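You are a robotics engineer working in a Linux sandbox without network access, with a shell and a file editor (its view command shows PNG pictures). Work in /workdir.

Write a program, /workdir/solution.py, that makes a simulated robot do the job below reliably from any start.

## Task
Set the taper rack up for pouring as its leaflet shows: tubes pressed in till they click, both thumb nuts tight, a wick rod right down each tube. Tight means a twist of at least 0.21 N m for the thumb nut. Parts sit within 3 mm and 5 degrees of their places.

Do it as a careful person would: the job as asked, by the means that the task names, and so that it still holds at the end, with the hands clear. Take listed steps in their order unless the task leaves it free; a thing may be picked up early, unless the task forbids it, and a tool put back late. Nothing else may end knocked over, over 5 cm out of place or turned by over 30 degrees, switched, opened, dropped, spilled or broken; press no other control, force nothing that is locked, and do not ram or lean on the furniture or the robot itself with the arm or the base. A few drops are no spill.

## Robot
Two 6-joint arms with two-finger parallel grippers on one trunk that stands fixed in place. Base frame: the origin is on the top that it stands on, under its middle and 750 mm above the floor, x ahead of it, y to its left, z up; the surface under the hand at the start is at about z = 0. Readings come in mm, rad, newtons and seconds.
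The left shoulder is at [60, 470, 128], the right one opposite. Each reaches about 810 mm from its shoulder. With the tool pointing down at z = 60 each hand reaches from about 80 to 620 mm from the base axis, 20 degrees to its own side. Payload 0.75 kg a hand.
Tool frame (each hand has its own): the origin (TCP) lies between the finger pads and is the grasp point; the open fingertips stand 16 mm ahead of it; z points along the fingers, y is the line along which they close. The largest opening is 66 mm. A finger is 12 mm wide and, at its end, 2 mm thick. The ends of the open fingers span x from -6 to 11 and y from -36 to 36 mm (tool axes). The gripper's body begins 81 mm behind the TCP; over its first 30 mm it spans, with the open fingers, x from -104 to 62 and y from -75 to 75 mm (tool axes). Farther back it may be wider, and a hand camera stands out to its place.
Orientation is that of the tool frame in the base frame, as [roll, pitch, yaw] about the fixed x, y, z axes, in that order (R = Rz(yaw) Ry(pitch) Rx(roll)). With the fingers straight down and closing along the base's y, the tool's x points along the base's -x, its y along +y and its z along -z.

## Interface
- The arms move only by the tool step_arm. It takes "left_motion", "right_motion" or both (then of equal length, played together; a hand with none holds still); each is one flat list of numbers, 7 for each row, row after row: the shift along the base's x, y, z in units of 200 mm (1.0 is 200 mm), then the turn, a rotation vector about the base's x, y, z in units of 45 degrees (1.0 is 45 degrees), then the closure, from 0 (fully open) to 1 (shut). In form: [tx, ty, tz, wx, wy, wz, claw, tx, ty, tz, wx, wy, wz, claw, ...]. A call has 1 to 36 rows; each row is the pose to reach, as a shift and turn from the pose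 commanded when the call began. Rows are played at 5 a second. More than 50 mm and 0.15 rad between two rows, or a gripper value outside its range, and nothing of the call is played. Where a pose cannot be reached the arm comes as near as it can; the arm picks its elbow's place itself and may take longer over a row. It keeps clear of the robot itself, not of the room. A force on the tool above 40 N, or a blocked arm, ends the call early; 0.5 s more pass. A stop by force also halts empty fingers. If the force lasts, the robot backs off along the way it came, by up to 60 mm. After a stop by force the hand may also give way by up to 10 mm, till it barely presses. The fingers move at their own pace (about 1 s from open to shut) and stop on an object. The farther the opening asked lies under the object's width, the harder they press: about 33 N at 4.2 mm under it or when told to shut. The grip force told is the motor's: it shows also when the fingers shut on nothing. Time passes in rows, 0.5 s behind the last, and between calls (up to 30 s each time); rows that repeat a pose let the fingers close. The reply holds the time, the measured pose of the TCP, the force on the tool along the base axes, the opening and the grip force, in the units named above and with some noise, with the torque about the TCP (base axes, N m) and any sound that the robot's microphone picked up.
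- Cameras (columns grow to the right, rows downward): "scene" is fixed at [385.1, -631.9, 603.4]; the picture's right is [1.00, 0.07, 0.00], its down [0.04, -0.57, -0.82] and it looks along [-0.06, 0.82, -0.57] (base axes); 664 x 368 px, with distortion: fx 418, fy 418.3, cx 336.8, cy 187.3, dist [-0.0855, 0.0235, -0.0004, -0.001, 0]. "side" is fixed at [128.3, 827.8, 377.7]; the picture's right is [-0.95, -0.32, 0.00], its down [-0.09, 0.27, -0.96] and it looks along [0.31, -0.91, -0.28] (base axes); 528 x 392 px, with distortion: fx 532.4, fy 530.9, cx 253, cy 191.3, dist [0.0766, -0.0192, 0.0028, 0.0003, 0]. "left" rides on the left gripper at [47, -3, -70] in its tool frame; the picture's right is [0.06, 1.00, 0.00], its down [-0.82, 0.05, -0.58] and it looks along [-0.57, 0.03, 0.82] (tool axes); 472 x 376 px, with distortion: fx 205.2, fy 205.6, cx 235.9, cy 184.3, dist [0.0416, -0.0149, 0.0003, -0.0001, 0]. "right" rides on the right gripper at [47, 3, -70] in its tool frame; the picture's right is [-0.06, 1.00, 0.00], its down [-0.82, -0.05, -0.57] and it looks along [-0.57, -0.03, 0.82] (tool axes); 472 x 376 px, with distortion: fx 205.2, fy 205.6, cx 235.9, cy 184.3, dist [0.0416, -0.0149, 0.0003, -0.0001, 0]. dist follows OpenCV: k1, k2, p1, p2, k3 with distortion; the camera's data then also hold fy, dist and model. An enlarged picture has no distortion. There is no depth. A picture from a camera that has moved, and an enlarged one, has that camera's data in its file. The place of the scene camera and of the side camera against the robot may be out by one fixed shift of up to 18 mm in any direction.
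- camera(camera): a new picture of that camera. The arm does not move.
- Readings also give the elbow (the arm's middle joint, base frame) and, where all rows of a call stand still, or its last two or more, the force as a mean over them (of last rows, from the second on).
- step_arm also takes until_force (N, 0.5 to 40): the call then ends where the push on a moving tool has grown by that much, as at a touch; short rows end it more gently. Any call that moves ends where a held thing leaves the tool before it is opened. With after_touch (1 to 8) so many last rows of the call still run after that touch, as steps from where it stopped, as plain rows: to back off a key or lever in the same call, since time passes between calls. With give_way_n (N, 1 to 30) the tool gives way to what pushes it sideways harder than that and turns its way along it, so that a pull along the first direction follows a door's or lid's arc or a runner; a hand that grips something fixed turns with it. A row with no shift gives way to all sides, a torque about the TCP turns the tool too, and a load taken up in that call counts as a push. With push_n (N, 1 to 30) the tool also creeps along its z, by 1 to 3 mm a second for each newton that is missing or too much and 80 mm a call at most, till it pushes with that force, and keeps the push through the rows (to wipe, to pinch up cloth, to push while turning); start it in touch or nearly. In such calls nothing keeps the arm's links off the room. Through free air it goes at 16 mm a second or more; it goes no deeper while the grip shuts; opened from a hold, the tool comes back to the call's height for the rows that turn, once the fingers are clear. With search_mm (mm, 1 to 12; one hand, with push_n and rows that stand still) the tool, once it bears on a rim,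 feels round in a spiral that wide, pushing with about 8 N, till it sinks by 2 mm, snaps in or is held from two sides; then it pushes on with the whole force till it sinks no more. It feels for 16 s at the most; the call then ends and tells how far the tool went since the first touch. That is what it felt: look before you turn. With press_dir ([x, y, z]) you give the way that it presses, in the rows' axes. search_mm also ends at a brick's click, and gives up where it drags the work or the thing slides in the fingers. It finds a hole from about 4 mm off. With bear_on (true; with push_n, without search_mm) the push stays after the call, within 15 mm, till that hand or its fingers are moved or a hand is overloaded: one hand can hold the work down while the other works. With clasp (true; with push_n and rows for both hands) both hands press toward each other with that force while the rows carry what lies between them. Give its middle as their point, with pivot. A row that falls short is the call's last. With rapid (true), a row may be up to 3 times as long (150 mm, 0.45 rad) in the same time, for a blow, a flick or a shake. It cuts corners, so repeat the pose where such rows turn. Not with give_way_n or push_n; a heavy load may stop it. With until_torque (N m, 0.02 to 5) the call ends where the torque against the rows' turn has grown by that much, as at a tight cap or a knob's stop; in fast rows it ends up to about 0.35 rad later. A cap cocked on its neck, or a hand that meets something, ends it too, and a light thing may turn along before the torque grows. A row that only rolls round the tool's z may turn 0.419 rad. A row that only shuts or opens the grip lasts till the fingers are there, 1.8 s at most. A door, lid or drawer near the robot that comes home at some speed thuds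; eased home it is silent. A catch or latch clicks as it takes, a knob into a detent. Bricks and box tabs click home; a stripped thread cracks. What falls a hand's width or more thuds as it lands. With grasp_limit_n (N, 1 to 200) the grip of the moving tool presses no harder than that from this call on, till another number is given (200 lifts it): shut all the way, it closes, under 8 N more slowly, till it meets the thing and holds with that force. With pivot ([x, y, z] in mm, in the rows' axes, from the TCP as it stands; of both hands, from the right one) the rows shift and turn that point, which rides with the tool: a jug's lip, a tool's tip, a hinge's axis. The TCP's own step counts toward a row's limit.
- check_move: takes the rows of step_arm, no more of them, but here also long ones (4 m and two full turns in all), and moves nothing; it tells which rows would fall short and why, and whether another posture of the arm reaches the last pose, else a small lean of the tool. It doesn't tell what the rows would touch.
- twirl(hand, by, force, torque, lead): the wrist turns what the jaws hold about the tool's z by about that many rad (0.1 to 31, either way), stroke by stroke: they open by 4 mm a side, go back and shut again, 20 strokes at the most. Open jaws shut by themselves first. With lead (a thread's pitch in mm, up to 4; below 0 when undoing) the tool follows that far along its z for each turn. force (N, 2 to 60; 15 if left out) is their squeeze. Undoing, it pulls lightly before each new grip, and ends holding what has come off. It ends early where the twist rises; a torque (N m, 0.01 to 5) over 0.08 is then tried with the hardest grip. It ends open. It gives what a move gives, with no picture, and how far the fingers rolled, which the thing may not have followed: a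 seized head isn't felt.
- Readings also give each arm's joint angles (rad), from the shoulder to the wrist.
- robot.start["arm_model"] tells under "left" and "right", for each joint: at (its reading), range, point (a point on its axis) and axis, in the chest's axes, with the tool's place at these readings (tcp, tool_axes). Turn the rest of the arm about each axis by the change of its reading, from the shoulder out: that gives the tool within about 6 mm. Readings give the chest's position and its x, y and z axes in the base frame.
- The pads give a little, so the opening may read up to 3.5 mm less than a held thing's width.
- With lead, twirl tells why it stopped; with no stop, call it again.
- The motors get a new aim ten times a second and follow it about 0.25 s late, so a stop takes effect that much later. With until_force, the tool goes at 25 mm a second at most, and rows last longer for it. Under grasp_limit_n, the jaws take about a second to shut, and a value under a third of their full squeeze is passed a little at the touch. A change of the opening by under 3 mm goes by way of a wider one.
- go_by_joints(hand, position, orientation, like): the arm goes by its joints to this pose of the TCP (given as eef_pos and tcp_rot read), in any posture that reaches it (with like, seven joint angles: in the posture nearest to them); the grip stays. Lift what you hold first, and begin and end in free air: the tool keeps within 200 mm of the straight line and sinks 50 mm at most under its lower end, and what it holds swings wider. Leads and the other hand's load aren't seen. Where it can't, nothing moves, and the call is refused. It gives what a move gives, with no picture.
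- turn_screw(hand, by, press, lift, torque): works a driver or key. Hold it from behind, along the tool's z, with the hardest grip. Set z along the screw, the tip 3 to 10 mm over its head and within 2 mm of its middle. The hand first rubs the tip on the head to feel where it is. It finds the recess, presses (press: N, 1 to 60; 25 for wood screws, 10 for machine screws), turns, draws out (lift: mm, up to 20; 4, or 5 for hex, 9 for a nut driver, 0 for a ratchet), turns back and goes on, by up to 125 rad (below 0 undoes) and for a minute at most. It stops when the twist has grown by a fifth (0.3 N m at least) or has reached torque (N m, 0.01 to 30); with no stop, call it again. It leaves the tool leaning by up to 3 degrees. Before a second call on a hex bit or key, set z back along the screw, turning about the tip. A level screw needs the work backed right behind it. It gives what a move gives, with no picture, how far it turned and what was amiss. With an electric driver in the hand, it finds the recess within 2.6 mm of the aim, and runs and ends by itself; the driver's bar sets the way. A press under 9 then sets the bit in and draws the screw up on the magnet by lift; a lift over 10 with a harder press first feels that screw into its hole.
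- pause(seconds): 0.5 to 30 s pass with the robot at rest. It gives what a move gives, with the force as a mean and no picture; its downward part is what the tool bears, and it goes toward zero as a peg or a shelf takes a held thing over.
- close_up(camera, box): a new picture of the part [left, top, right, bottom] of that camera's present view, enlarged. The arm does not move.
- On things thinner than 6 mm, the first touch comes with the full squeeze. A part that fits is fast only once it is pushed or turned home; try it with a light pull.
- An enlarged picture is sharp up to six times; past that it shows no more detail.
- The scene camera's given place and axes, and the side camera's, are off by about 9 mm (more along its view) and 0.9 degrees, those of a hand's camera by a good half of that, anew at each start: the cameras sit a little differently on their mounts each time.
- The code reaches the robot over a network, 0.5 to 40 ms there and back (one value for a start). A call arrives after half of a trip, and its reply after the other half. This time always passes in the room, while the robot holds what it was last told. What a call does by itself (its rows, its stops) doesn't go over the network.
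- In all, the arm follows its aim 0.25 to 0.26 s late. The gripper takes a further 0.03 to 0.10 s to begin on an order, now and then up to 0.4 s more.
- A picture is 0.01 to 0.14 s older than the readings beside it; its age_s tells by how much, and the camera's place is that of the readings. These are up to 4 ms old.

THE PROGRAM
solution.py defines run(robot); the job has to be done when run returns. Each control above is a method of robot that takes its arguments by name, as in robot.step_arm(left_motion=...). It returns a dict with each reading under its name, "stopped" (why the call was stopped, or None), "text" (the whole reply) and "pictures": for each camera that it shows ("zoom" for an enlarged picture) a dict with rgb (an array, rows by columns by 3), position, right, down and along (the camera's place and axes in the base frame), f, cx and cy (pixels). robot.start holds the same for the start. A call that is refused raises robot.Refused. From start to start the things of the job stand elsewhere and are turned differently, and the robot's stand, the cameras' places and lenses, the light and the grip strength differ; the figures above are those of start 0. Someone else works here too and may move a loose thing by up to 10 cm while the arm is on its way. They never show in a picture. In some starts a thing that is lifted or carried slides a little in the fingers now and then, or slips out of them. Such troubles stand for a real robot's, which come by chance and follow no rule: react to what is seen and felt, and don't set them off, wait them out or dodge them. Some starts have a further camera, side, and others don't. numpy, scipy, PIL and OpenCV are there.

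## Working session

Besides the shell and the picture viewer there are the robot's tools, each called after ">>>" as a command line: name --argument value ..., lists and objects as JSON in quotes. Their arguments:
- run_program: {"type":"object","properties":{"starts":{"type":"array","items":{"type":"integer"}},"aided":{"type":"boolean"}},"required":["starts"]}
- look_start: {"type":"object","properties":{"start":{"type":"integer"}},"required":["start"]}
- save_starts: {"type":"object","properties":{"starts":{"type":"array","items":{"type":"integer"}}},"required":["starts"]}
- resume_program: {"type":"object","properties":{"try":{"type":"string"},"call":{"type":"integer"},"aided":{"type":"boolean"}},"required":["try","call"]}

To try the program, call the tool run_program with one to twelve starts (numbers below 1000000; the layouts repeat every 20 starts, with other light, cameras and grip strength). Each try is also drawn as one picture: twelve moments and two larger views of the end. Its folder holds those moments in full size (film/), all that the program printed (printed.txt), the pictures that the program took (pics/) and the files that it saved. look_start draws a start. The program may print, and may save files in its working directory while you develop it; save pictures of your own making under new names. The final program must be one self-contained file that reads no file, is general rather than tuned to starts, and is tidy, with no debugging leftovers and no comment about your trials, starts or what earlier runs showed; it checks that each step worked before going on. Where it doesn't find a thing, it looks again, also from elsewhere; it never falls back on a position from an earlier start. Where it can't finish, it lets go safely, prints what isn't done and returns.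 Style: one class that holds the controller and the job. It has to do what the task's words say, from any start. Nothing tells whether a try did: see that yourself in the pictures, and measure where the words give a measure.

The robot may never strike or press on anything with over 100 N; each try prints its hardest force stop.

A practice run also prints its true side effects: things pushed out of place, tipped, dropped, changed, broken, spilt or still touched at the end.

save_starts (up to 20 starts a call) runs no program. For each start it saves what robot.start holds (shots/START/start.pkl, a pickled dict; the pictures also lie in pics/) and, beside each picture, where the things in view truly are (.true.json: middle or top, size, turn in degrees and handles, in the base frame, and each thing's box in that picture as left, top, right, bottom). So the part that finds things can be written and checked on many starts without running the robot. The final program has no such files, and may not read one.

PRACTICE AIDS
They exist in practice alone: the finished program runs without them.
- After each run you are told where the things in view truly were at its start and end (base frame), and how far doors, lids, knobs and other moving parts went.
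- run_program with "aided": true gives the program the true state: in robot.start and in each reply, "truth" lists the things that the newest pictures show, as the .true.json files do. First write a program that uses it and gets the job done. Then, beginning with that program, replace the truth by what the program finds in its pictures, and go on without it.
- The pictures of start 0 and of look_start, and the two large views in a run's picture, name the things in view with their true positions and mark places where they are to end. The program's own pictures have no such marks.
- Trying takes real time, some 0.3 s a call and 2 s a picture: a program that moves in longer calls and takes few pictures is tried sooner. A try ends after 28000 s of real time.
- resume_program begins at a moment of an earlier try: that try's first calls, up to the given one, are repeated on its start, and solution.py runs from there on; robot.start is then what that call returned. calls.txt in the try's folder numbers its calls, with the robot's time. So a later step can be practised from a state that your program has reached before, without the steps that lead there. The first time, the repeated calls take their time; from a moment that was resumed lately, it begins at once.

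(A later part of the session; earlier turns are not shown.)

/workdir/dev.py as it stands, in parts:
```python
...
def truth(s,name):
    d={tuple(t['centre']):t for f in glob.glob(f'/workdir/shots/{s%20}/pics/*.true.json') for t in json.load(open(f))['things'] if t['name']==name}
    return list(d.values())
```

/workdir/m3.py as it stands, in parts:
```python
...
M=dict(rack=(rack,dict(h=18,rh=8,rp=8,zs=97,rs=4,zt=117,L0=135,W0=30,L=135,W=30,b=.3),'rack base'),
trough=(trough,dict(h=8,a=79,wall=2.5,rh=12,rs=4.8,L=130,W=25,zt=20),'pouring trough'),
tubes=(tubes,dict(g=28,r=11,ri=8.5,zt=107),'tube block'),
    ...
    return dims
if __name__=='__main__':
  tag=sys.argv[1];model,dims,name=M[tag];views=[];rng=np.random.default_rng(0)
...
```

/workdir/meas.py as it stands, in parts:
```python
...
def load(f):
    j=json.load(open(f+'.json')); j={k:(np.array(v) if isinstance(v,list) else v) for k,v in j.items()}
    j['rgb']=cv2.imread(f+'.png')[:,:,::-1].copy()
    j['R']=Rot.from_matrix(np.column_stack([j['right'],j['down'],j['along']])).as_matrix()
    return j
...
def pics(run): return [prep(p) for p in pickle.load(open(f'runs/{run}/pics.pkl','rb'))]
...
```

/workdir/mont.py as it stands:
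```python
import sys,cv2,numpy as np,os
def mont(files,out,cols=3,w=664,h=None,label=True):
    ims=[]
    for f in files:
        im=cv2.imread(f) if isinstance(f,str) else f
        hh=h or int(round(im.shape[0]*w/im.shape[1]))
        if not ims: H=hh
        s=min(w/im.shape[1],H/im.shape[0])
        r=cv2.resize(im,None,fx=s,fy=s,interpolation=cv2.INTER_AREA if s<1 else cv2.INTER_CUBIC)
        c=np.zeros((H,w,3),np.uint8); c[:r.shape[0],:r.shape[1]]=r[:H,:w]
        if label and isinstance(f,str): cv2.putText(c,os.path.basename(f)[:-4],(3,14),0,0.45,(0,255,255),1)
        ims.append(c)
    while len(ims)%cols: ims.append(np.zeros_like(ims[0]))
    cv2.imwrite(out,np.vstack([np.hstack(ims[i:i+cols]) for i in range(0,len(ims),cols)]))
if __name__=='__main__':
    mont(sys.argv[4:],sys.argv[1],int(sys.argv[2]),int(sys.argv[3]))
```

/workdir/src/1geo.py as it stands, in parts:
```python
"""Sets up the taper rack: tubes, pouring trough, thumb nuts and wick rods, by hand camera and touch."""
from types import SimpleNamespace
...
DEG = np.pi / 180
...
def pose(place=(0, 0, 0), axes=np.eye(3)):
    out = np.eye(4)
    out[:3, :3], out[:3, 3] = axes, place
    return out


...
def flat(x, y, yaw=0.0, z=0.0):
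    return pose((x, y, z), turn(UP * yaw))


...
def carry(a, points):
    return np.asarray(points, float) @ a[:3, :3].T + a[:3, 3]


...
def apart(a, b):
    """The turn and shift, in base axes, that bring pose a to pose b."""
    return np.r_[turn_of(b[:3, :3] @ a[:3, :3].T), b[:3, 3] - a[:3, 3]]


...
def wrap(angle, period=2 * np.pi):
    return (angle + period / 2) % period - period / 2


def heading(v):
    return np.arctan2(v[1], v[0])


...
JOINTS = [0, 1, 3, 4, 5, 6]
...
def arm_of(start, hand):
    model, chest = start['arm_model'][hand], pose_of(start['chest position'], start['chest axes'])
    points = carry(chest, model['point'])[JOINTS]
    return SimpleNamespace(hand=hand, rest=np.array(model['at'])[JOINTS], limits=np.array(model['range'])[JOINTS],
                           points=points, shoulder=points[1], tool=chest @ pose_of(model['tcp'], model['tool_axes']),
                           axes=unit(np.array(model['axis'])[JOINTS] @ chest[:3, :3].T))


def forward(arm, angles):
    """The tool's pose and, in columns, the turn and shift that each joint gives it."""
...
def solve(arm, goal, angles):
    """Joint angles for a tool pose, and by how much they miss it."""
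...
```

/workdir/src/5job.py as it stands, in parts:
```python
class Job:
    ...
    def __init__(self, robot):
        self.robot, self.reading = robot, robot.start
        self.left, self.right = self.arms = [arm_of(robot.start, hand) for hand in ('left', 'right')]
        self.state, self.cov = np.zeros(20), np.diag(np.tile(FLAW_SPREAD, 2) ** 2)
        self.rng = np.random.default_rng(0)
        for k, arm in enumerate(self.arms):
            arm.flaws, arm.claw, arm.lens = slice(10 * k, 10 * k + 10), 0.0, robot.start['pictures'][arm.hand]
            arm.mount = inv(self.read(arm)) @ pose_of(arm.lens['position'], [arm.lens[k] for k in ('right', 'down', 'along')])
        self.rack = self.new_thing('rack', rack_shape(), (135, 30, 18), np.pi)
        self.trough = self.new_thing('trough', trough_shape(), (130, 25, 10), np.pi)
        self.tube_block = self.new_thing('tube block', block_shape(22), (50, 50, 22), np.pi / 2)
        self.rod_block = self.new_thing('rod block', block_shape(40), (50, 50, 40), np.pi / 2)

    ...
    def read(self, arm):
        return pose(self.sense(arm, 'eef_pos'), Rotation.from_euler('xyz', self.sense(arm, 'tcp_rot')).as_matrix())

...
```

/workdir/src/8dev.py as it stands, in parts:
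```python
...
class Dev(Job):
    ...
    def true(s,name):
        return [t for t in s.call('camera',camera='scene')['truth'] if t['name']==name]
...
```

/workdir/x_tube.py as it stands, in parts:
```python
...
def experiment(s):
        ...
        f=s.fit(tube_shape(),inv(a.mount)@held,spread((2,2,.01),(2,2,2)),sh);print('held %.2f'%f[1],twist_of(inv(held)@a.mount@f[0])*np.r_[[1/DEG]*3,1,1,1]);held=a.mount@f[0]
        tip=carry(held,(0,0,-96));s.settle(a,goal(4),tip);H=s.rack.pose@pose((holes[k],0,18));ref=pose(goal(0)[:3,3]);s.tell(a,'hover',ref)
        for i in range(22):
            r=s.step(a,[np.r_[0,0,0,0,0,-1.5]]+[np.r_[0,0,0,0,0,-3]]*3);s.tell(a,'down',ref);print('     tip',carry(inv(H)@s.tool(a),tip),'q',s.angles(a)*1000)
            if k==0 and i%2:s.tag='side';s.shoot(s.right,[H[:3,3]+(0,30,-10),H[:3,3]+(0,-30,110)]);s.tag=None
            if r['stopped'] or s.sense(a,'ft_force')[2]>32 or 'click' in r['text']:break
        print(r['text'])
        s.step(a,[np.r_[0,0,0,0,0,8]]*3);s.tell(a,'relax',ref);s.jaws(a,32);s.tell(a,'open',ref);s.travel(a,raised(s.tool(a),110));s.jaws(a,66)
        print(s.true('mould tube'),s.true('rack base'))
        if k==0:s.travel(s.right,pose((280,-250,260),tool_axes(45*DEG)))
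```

View /workdir/runs/006_start4/film.png

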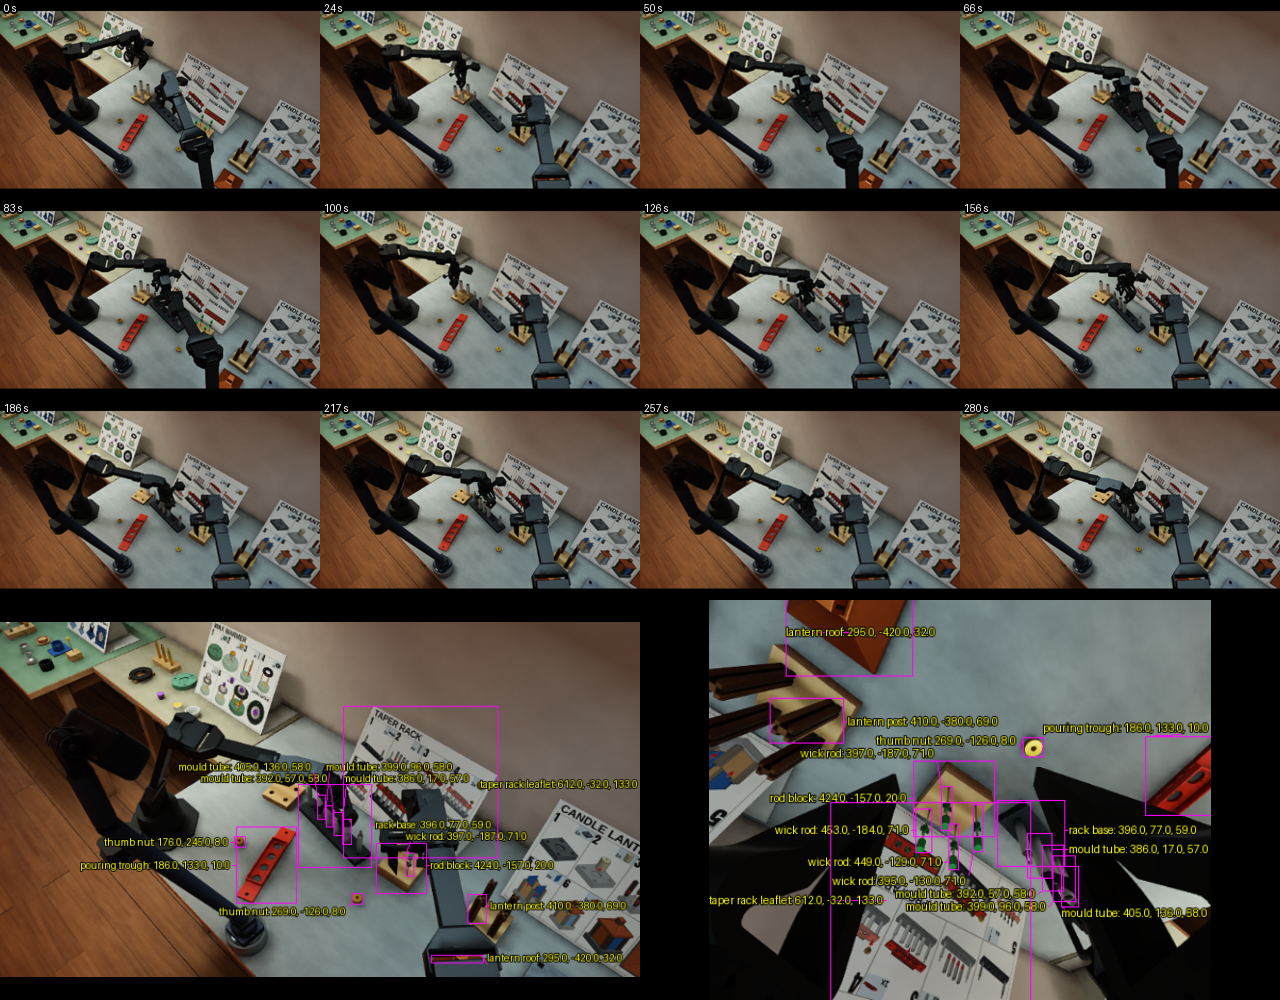

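```bash
cd /workdir && python3 - <<'EOF'
import pickle,cv2,numpy as np,collections
from mont import mont
L=pickle.load(open('runs/006_start4/log.pkl','rb'))
print(collections.Counter(k for e in L for k in e['r'] if not k.startswith(('left_','right_'))))
print(collections.Counter(l.split(':')[0][:80] for e in L for l in e['r']['text'].split('\n') if not l.startswith(('left_','right_'))))
for e in L[145:170]:
    r=e['r']
    if 'clock' in r:print(r['left_eef_pos'][2],r['left_ft_force'][2],end=' | ')
P=pickle.load(open('runs/006_start4/pics.pkl','rb'))
g=lambda p:(255*(p['rgb'][:,:,::-1]/255.)**.7).astype('u1')
S=[g(p) for p in P if p['tag']=='side'];H=[g(p) for p in P if p['hand']=='left' and p['n'] in(34,35,36,37,186,187,188)]
print([(p['n'],p['hand'],p['tag']) for p in P][-12:])
mont(S[1:3]+S[4:5]+H[:6],'pics/m.png',3,560)
EOF
cat runs/006_start4/calls.txt | sed -n 28,42p | cut -c1-150
```

```text
Counter({'stopped': 219, 'text': 219, 'truth': 219, 'clock': 172, 'chest position': 172, 'chest axes': 172, "left joints allow a turn about the tool's z of": 165, 'taken': 25, '3.54 times; it has an f, cx and cy of its own': 9, 'heard': 9, "right joints allow a turn about the tool's z of": 6, '1.69 times; it has an f, cx and cy of its own': 2, '1.70 times; it has an f, cx and cy of its own': 2, 'arm_model': 1, '2.03 times; it has an f, cx and cy of its own': 1, '2.13 times; it has an f, cx and cy of its own': 1, '1.83 times; it has an f, cx and cy of its own': 1, '6.01 times; it has an f, cx and cy of its own': 1, '3.57 times; it has an f, cx and cy of its own': 1, '3.51 times; it has an f, cx and cy of its own': 1, '1.87 times; it has an f, cx and cy of its own': 1, '1.91 times; it has an f, cx and cy of its own': 1, '1.95 times; it has an f, cx and cy of its own': 1})
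Counter({'clock': 172, 'chest position': 172, 'chest axes': 172, "left joints allow a turn about the tool's z of": 165, 'taken': 25, '3.54 times; it has an f, cx and cy of its own': 9, 'heard': 9, "right joints allow a turn about the tool's z of": 6, '1.69 times; it has an f, cx and cy of its own': 2, '1.70 times; it has an f, cx and cy of its own': 2, '2.03 times; it has an f, cx and cy of its own': 1, '2.13 times; it has an f, cx and cy of its own': 1, '1.83 times; it has an f, cx and cy of its own': 1, '6.01 times; it has an f, cx and cy of its own': 1, '3.57 times; it has an f, cx and cy of its own': 1, '3.51 times; it has an f, cx and cy of its own': 1, '1.87 times; it has an f, cx and cy of its own': 1, '1.91 times; it has an f, cx and cy of its own': 1, '1.95 times; it has an f, cx and cy of its own': 1})
113.8 1.4 | 111.1 1.2 | 109.2 4.2 | 108.1 12.2 | 108.0 13.2 | 107.9 15.3 | 107.6 17.7 | 106.9 17.9 | 105.9 18.5 | 104.9 20.5 | 103.5 21.0 | 102.3 20.5 | 100.5 21.5 | 98.7 21.5 | 90.1 19.1 | 89.0 19.9 | 87.1 18.1 | 83.3 18.9 | 80.0 18.2 | 75.9 17.6 | 72.8 17.3 | 70.1 17.1 | 66.3 16.7 | 66.4 7.3 | 58.3 2.6 | [(130, 'left', None), (131, 'left', None), (142, 'left', None), (143, 'left', None), (172, 'scene', None), (173, 'scene', None), (175, 'left', None), (176, 'left', None), (186, 'left', None), (187, 'left', None), (217, 'scene', None), (218, 'scene', None)]
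28 33.0 s step_arm
29 34.5 s step_arm
30 36.4 s step_arm
31 38.0 s step_arm
32 41.3 s step_arm
33 41.3 s camera
34 41.4 s close_up
35 41.4 s camera
36 41.4 s close_up
37 44.3 s step_arm
38 46.5 s step_arm
39 48.6 s step_arm
40 49.9 s step_arm
41 51.3 s step_arm
42 51.3 s close_up
```

View /workdir/pics/m.png

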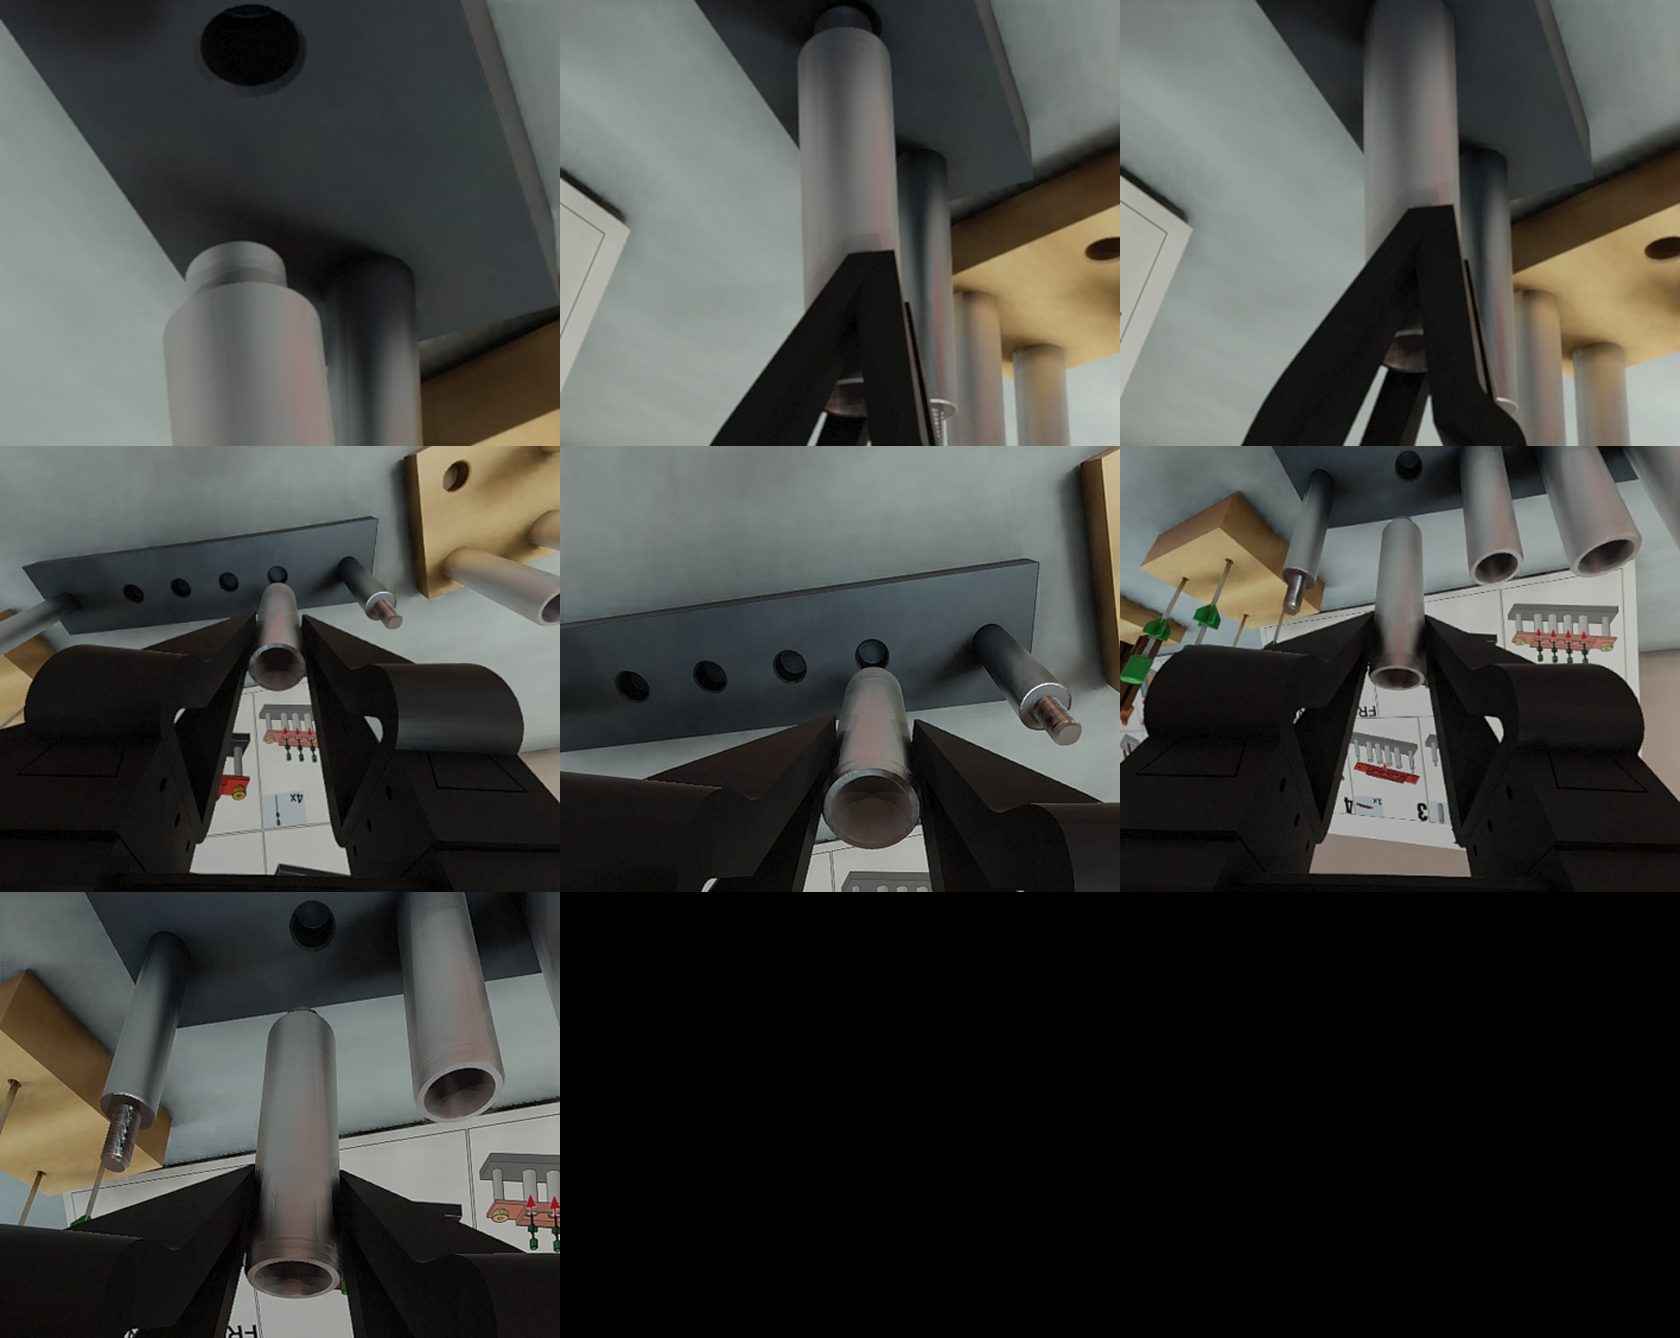

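```bash
cd /workdir && python3 - <<'EOF'
import pickle
L=pickle.load(open('runs/006_start4/log.pkl','rb'))
for e in L:
    if 'heard' in e['r']:print(e['n'],e['r']['heard'],e['r']['left_ft_force'],e['r']['left_eef_pos'])
print([e['r']['taken'] for e in L if 'taken' in e['r']][:2])
EOF
```

```text
47 snap [-0.5, 2.2, 6.3] [398.4, 128.8, 95.8]
106 snap [0.0, -0.6, 7.1] [392.4, 89.3, 94.7]
115 pop [-4.0, 4.9, 19.8] [394.8, 88.3, 83.8]
148 snap [-1.6, 2.2, 12.2] [384.4, 50.9, 108.1]
161 pop [0.1, 3.0, 18.1] [390.4, 48.5, 87.1]
169 snap [1.0, -1.2, 2.6] [383.4, 47.6, 58.3]
170 pop [-1.2, 0.5, -1.7] [379.8, 50.7, 146.1]
197 snap [-0.7, 2.6, 8.0] [377.8, 12.2, 95.4]
211 pop [0.6, 0.4, 16.8] [384.8, 9.8, 71.0]
['', '']
```

```bash
cd /workdir && export OMP_NUM_THREADS=1 OPENBLAS_NUM_THREADS=1 && cat > lib.py <<'EOF'
import pickle,time,glob,sys,json
for _f in sorted(glob.glob('/workdir/src/[1-7]*.py')):exec(compile(open(_f).read(),_f,'exec'))
from mont import mont
np.set_printoptions(precision=2,suppress=True,linewidth=200)
def gam(p,g=.7):return np.ascontiguousarray((255*(p['rgb'][:,:,::-1]/255.)**g).astype('u1'))
def rd(r,h):return pose(r[h+'_eef_pos'],Rotation.from_euler('xyz',r[h+'_tcp_rot']).as_matrix())
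def load(run):return pickle.load(open(f'/workdir/runs/{run}/log.pkl','rb')),pickle.load(open(f'/workdir/runs/{run}/pics.pkl','rb'))
EOF
cat > k2.py <<'EOF'
from lib import *
L,P=load('006_start4');a=arm_of(L[0]['r'],'left')
prev=None
for e in L:
    r=e['r']
    if e['name']!='step_arm':continue
    if prev is not None and 'left_motion' in e['kw'] and (40<=e['n']<=52 or 104<=e['n']<=109 or 146<=e['n']<=151 or 194<=e['n']<=202 or e['n'] in(27,28,29,73,74,168,169,213)):
        m=np.array(e['kw']['left_motion'][-7:]);d=np.r_[m[3:6]*45*DEG,m[:3]*200]
        q=np.array(r['left_joint angles'])[JOINTS];J=forward(a,q)[1]
        dc=np.linalg.solve(J,d)*1e3;dq=np.linalg.solve(J,apart(rd(prev,'left'),rd(r,'left')))*1e3
        W=lambda r:np.r_[r['left_moment'],np.array(r.get('left_mean force',r['left_ft_force']))/1e3]
        print(e['n'],'dcmd',dc.round(0),'dq',dq.round(1),'tau',J.T@W(r),'F',W(r)[3:]*1e3)
    prev=r
mont([gam(p) for p in P if p['n'] in(143,42,45,48,51,54)],'pics/m.png',3,560)
EOF
python3 k2.py
```

```text
27 dcmd [-0. -0. -0.  0.  0.  0.] dq [ 0.4  5.   0.1 -0.3 -0.1  0.5] tau [ 0.01 -0.67 -0.33 -0.01  0.02 -0.02] F [-0.55  0.37  1.59]
28 dcmd [  0. -30. -49.   0.  79.  -0.] dq [ -0.8  -6.5 -40.8   0.3  82.7  -1.1] tau [ 0.34  0.96  0.51  0.13 -0.2  -0.02] F [ 0.1 -1.1 -2.8]
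29 dcmd [   0.  -13. -332.    4.  345.    1.] dq [   1.3    1.5 -348.3    2.1  347.4    4.7] tau [-0.24  0.93  0.69 -0.13 -0.12  0.02] F [ 0.4  0.4 -2.7]
40 dcmd [-0.  2.  7.  0. -9. -1.] dq [  1.1   1.3   7.   -0.7 -10.4   2.3] tau [-0.08 -0.48 -0.38 -0.06 -0.01 -0.  ] F [ 0.49 -0.23  1.18]
41 dcmd [-0.  2.  6.  0. -9. -1.] dq [-0.1  2.9  6.9  1.  -7.9 -1. ] tau [-0.28 -0.66 -0.63 -0.13 -0.15 -0.01] F [ 1.11 -0.26  1.45]
43 dcmd [-0.  2.  6.  0. -9. -1.] dq [ 0.5  0.5  5.5 -0.8 -5.7  0.1] tau [-0.25 -1.68 -1.   -0.1   0.1  -0.01] F [0.46 0.32 3.76]
44 dcmd [-0.  3.  6.  0. -9. -1.] dq [ -0.7   3.1   7.6  -0.7 -10.3   0.5] tau [-0.28 -0.6  -0.45 -0.14  0.02 -0.03] F [0.83 0.1  1.49]
46 dcmd [-0.  3.  6.  0. -9. -1.] dq [-0.3  4.1  6.8  2.  -9.4 -1.6] tau [-0.3  -0.35 -0.11 -0.14  0.15  0.01] F [0.28 0.61 0.97]
47 dcmd [-0.  3.  6.  0. -9. -1.] dq [-0.7  2.2  2.5 -1.7 -6.  -0.9] tau [-0.44 -1.98 -0.84 -0.08  0.31 -0.03] F [-0.3   1.68  4.3 ]
49 dcmd [-0.  3.  6.  0. -9. -1.] dq [-0.4 -0.8  1.4  1.5 -2.1 -2.9] tau [-0.35 -5.7  -3.13 -0.02  0.39 -0.02] F [-0.16  1.3  12.36]
50 dcmd [-0.  3.  6.  0. -9. -1.] dq [-0.1 -3.   5.3  0.3 -6.7 -0.7] tau [-0.4  -6.77 -3.31 -0.01  0.74 -0.03] F [-1.4   2.74 14.68]
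52 dcmd [-0.  3.  6.  0. -9. -1.] dq [ 0.2 -1.8  6.  -0.9 -8.8 -5.4] tau [-0.43 -7.13 -3.27 -0.06  0.95 -0.03] F [-2.09  3.51 15.54]
73 dcmd [  0. -10. -12.  -1.  22.   2.] dq [-0.3 -0.6  0.7 -0.  -0.1  0.7] tau [-0.54 -4.89 -2.91 -0.12 -0.18 -0.06] F [0.63 1.08 9.8 ]
74 dcmd [-0. -0.  0.  0.  0.  0.] dq [ 3.5 16.6  0.9  5.8 11.9 -0.6] tau [-0.21 -1.09 -0.43 -0.    0.11 -0.01] F [-0.33  0.97  2.27]
104 dcmd [-0.  2.  7.  0. -9. -1.] dq [ 0.4  2.5  7.2 -1.6 -8.8 -0.2] tau [-0.09 -0.56 -0.52  0.02 -0.1   0.06] F [ 0.69 -0.68  1.26]
105 dcmd [-0.  2.  6.  0. -9. -1.] dq [ -0.6   2.8   7.5   2.  -11.   -3. ] tau [ 0.02 -0.57 -0.53  0.01 -0.09 -0.01] F [ 0.66 -0.75  1.3 ]
106 dcmd [-0.  2.  6.  0. -9. -1.] dq [ 1.1 -0.8  7.2 -0.8 -8.2  0.4] tau [ 0.28 -2.84 -1.79  0.13 -0.01 -0.01] F [ 0.13 -0.93  5.87]
107 dcmd [-0.  2.  6.  0. -9. -1.] dq [-0.   0.8 -0.9  0.   0.4 -2. ] tau [ 0.29 -6.13 -3.5   0.26  0.18  0.01] F [-0.46 -0.32 12.5 ]
108 dcmd [-0.  2.  6.  0. -9. -1.] dq [-0.  -3.   5.5  0.2 -6.5 -4.6] tau [ 0.23 -7.01 -3.5   0.2   0.65 -0.04] F [-1.7   1.44 14.5 ]
109 dcmd [-0.  2.  6.  0. -9. -1.] dq [-0.5  0.4  3.2  0.6 -7.  -2.2] tau [-0.12 -7.59 -3.77  0.07  0.7  -0.03] F [-1.41  2.13 15.67]
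146 dcmd [ 0.  2.  6. -0. -9.  1.] dq [ 0.5  3.7  2.9  0.4 -4.7  2.8] tau [ 0.05 -0.7  -0.69  0.02 -0.22  0.01] F [ 0.53 -0.88  1.37]
147 dcmd [ 0.  2.  6. -0. -9.  1.] dq [ 0.5  1.2  4.7 -2.  -7.1 -0.4] tau [ 0.06 -1.81 -1.29  0.02 -0.18  0.02] F [ 0.31 -0.66  3.64]
148 dcmd [ 0.  2.  6. -0. -9.  1.] dq [-0.6 -0.2  4.1 -0.9 -3.3  0.1] tau [ 0.15 -5.96 -3.05 -0.03  0.24  0.04] F [-2.02  1.97 11.89]
149 dcmd [ 0.  2.  6. -0. -9.  1.] dq [ 0.2 -2.1  4.4 -1.1 -5.3  0.5] tau [ 0.08 -6.84 -3.17 -0.1   0.47 -0.01] F [-2.99  3.6  13.56]
150 dcmd [ 0.  2.  6. -0. -9.  1.] dq [-0.3 -2.9  5.9  0.3 -8.  -0.7] tau [ 0.2  -7.65 -3.25 -0.13  0.75 -0.02] F [-4.27  4.85 15.22]
151 dcmd [ 0.  3.  6. -0. -9.  1.] dq [ 0.6 -0.3  2.1 -1.2 -4.8  1. ] tau [ 0.05 -8.65 -3.51 -0.16  0.95 -0.01] F [-4.96  6.21 17.19]
168 dcmd [ -0. -10. -12.   1.  22.  -2.] dq [-0.4  0.3 -1.3  1.6  2.6 -1.2] tau [-0.6  -5.05 -4.93 -0.49 -1.88 -0.06] F [ 5.   -4.45  8.35]
169 dcmd [-0. -0.  0.  0.  0.  0.] dq [14.  12.6  1.6  0.5 16.8 -9.3] tau [ 0.02 -1.68 -1.9  -0.27 -0.69 -0.22] F [ 2.4  -2.6   2.99]
194 dcmd [ 0.  3.  5. -2. -8.  3.] dq [ 0.1  0.9  2.2 -2.7 -5.3 -1.2] tau [-0.09 -2.77 -1.53 -0.23 -0.03 -0.04] F [-0.41  0.85  5.4 ]
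195 dcmd [ 0.  3.  5. -2. -8.  3.] dq [ 1.2  8.6  4.  -4.6 -7.  10.7] tau [-0.13 -0.57 -0.63 -0.11 -0.21  0.01] F [ 0.79 -0.81  1.04]
196 dcmd [ 0.  3.  5. -2. -8.  3.] dq [-0.2  2.4  4.1 -2.6 -8.1  1.1] tau [ 0.08 -1.97 -1.22 -0.1  -0.12 -0.02] F [-0.19  0.01  3.86]
197 dcmd [ 0.  3.  5. -2. -8.  3.] dq [-0.9  1.8  1.5 -2.  -6.3 -1.7] tau [-0.02 -3.73 -2.13 -0.28 -0.13 -0.04] F [-0.54  0.82  7.17]
198 dcmd [ 0.  3.  5. -2. -8.  3.] dq [ 0.7 -1.3  3.8 -4.1 -5.4  1.8] tau [ 0.01 -6.75 -3.2  -0.38  0.11 -0.03] F [-2.67  3.82 12.86]
199 dcmd [ 0.  3.  5. -2. -8.  4.] dq [ 1.3 -0.9  3.2 -6.3 -3.8  7.4] tau [ 0.35 -7.86 -3.27 -0.37  0.44 -0.04] F [-4.75  5.6  15.11]
200 dcmd [ 0.  3.  5. -2. -8.  4.] dq [-0.2 -2.7  5.9 -2.1 -7.8 -0.1] tau [ 0.02 -8.95 -3.35 -0.47  0.75 -0.04] F [-5.65  7.94 17.26]
201 dcmd [ 0.  3.  5. -2. -8.  4.] dq [ 0.3 -2.   5.1 -3.3 -7.   2.9] tau [  0.21 -10.17  -3.48  -0.47   1.06  -0.06] F [-7.46  9.95 19.71]
202 dcmd [ 0.  3.  5. -3. -8.  4.] dq [-0.6 -0.4  3.1 -2.7 -5.5  1.7] tau [  0.15 -10.87  -3.43  -0.58   1.25  -0.12] F [-8.48 11.8  20.97]
213 dcmd [ -0. -11. -10.   8.  20. -11.] dq [ 0.5  1.2 -3.2 -0.2  5.5  2. ] tau [-0.67 -5.65 -4.93 -0.79 -1.64 -0.03] F [ 3.84 -3.25  9.21]
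```

```bash
cd /workdir && cat > lay.py <<'EOF'
from lib import *
def truth(s,name):
    d={tuple(t['centre']):t for f in glob.glob(f'/workdir/shots/{s%20}/pics/*.true.json') for t in json.load(open(f))['things'] if t['name']==name}
    return list(d.values())
if __name__=='__main__':
  SL,SR=np.array([60,470]),np.array([60,-470]);D=lambda p,S:np.linalg.norm(np.array(p)[...,:2]-S,axis=-1).round().astype(int)
  ims=[]
  for s in range(20):
    r=truth(s,'rack base')[0];W=flat(*r['centre'][:2],wrap(r['yaw']*DEG-1.3,np.pi)+1.3)
    P=carry(W,[(x,0,0) for x in(-115,-60,60,115)]);N=[t['centre'] for t in truth(s,'thumb nut')];Rr=[t['centre'] for t in truth(s,'wick rod')];T=truth(s,'pouring trough')
    print(s,'yaw',round(heading(W[:3,0])/DEG),'L',D(P,SL),'R',D(P,SR),'nuts',[(int(D(n,SL)),int(D(n,SR))) for n in N],'rods L',D(Rr,SL).max(),'R',D(Rr,SR).max(),'trough',[(int(D(t['centre'],SL)),int(D(t['centre'],SR))) for t in T])
    im=np.full((400,330,3),255,'u1');px=lambda p:np.round((np.array(p)[...,:2]*(1,-1)+(0,480))/2).astype('i4')
    for nm,c in(('rack base',(0,0,0)),('pouring trough',(0,0,255)),('tube block',(0,140,200)),('rod block',(0,160,0)),('thumb nut',(200,0,200)),('taper rack leaflet',(150,150,150))):
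        for t in truth(s,nm):cv2.polylines(im,[px(carry(flat(*t['centre'][:2],t['yaw']*DEG),np.array([(1,1,0),(1,-1,0),(-1,-1,0),(-1,1,0)])*t['size']/2))],True,c,2)
    for S in(SL,SR):cv2.circle(im,tuple(px(S).tolist()),280,(255,150,0),1)
    cv2.putText(im,str(s),(3,390),0,.7,(0,0,0),2);ims.append(im)
  mont(ims,'pics/m.png',7,280)
EOF
python3 lay.py
```

```text
0 yaw 85 L [629 588 507 475] R [554 599 704 753] nuts [(316, 801), (506, 537)] rods L 792 R 478 trough [(294, 664)]
1 yaw 122 L [673 618 499 445] R [589 603 650 677] nuts [(621, 366)] rods L 771 R 438 trough [(440, 525)]
2 yaw 103 L [622 570 460 411] R [524 560 647 691] nuts [(349, 689), (500, 498)] rods L 807 R 515 trough [(324, 639)]
3 yaw 92 L [622 575 480 440] R [534 577 676 724] nuts [(240, 787), (557, 418)] rods L 775 R 493 trough [(404, 575)]
4 yaw 81 L [598 557 480 450] R [537 586 697 749] nuts [(253, 724), (632, 403)] rods L 763 R 517 trough [(360, 616)]
5 yaw 86 L [535 489 396 360] R [528 579 692 744] nuts [(180, 769), (628, 360)] rods L 669 R 472 trough [(365, 624)]
6 yaw 102 L [630 581 477 433] R [579 614 699 741] nuts [(284, 698), (702, 417)] rods L 805 R 526 trough [(386, 676)]
7 yaw 71 L [608 575 516 496] R [531 583 699 753] nuts [(314, 641), (582, 471)] rods L 772 R 535 trough [(438, 557)]
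8 yaw 87 L [596 552 464 429] R [540 587 693 743] nuts [(256, 752), (695, 376)] rods L 793 R 503 trough [(428, 569)]
9 yaw 23 L [492 490 507 524] R [494 532 623 668] nuts [(180, 802), (414, 539)] rods L 708 R 504 trough [(271, 680)]
10 yaw 115 L [641 587 471 419] R [579 602 667 701] nuts [(234, 773), (430, 540)] rods L 757 R 438 trough [(452, 579)]
11 yaw 84 L [557 518 443 416] R [589 638 749 800] nuts [(265, 759), (629, 419)] rods L 711 R 563 trough [(413, 571)]
12 yaw 122 L [639 585 467 413] R [625 641 692 721] nuts [(331, 620), (596, 376)] rods L 748 R 547 trough [(403, 636)]
13 yaw 0 L [419 444 515 554] R [582 601 655 686] nuts [(207, 830), (492, 523)] rods L 699 R 423 trough [(395, 553)]
14 yaw 95 L [615 567 468 426] R [541 582 679 726] nuts [(365, 700), (608, 408)] rods L 769 R 461 trough [(441, 538)]
15 yaw 105 L [550 502 404 363] R [652 689 776 819] nuts [(192, 911), (489, 508)] rods L 657 R 559 trough [(249, 715)]
16 yaw 106 L [532 481 375 329] R [612 650 740 784] nuts [(175, 870), (584, 485)] rods L 712 R 607 trough [(309, 645)]
17 yaw 71 L [591 556 494 473] R [520 574 691 744] nuts [(340, 620), (538, 413)] rods L 754 R 482 trough [(442, 589)]
18 yaw 98 L [558 508 405 361] R [555 598 697 745] nuts [(288, 706), (471, 531)] rods L 707 R 546 trough [(500, 455)]
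19 yaw 88 L [634 590 501 465] R [536 581 682 731] nuts [(261, 771), (455, 487)] rods L 753 R 424 trough [(422, 586)]
```

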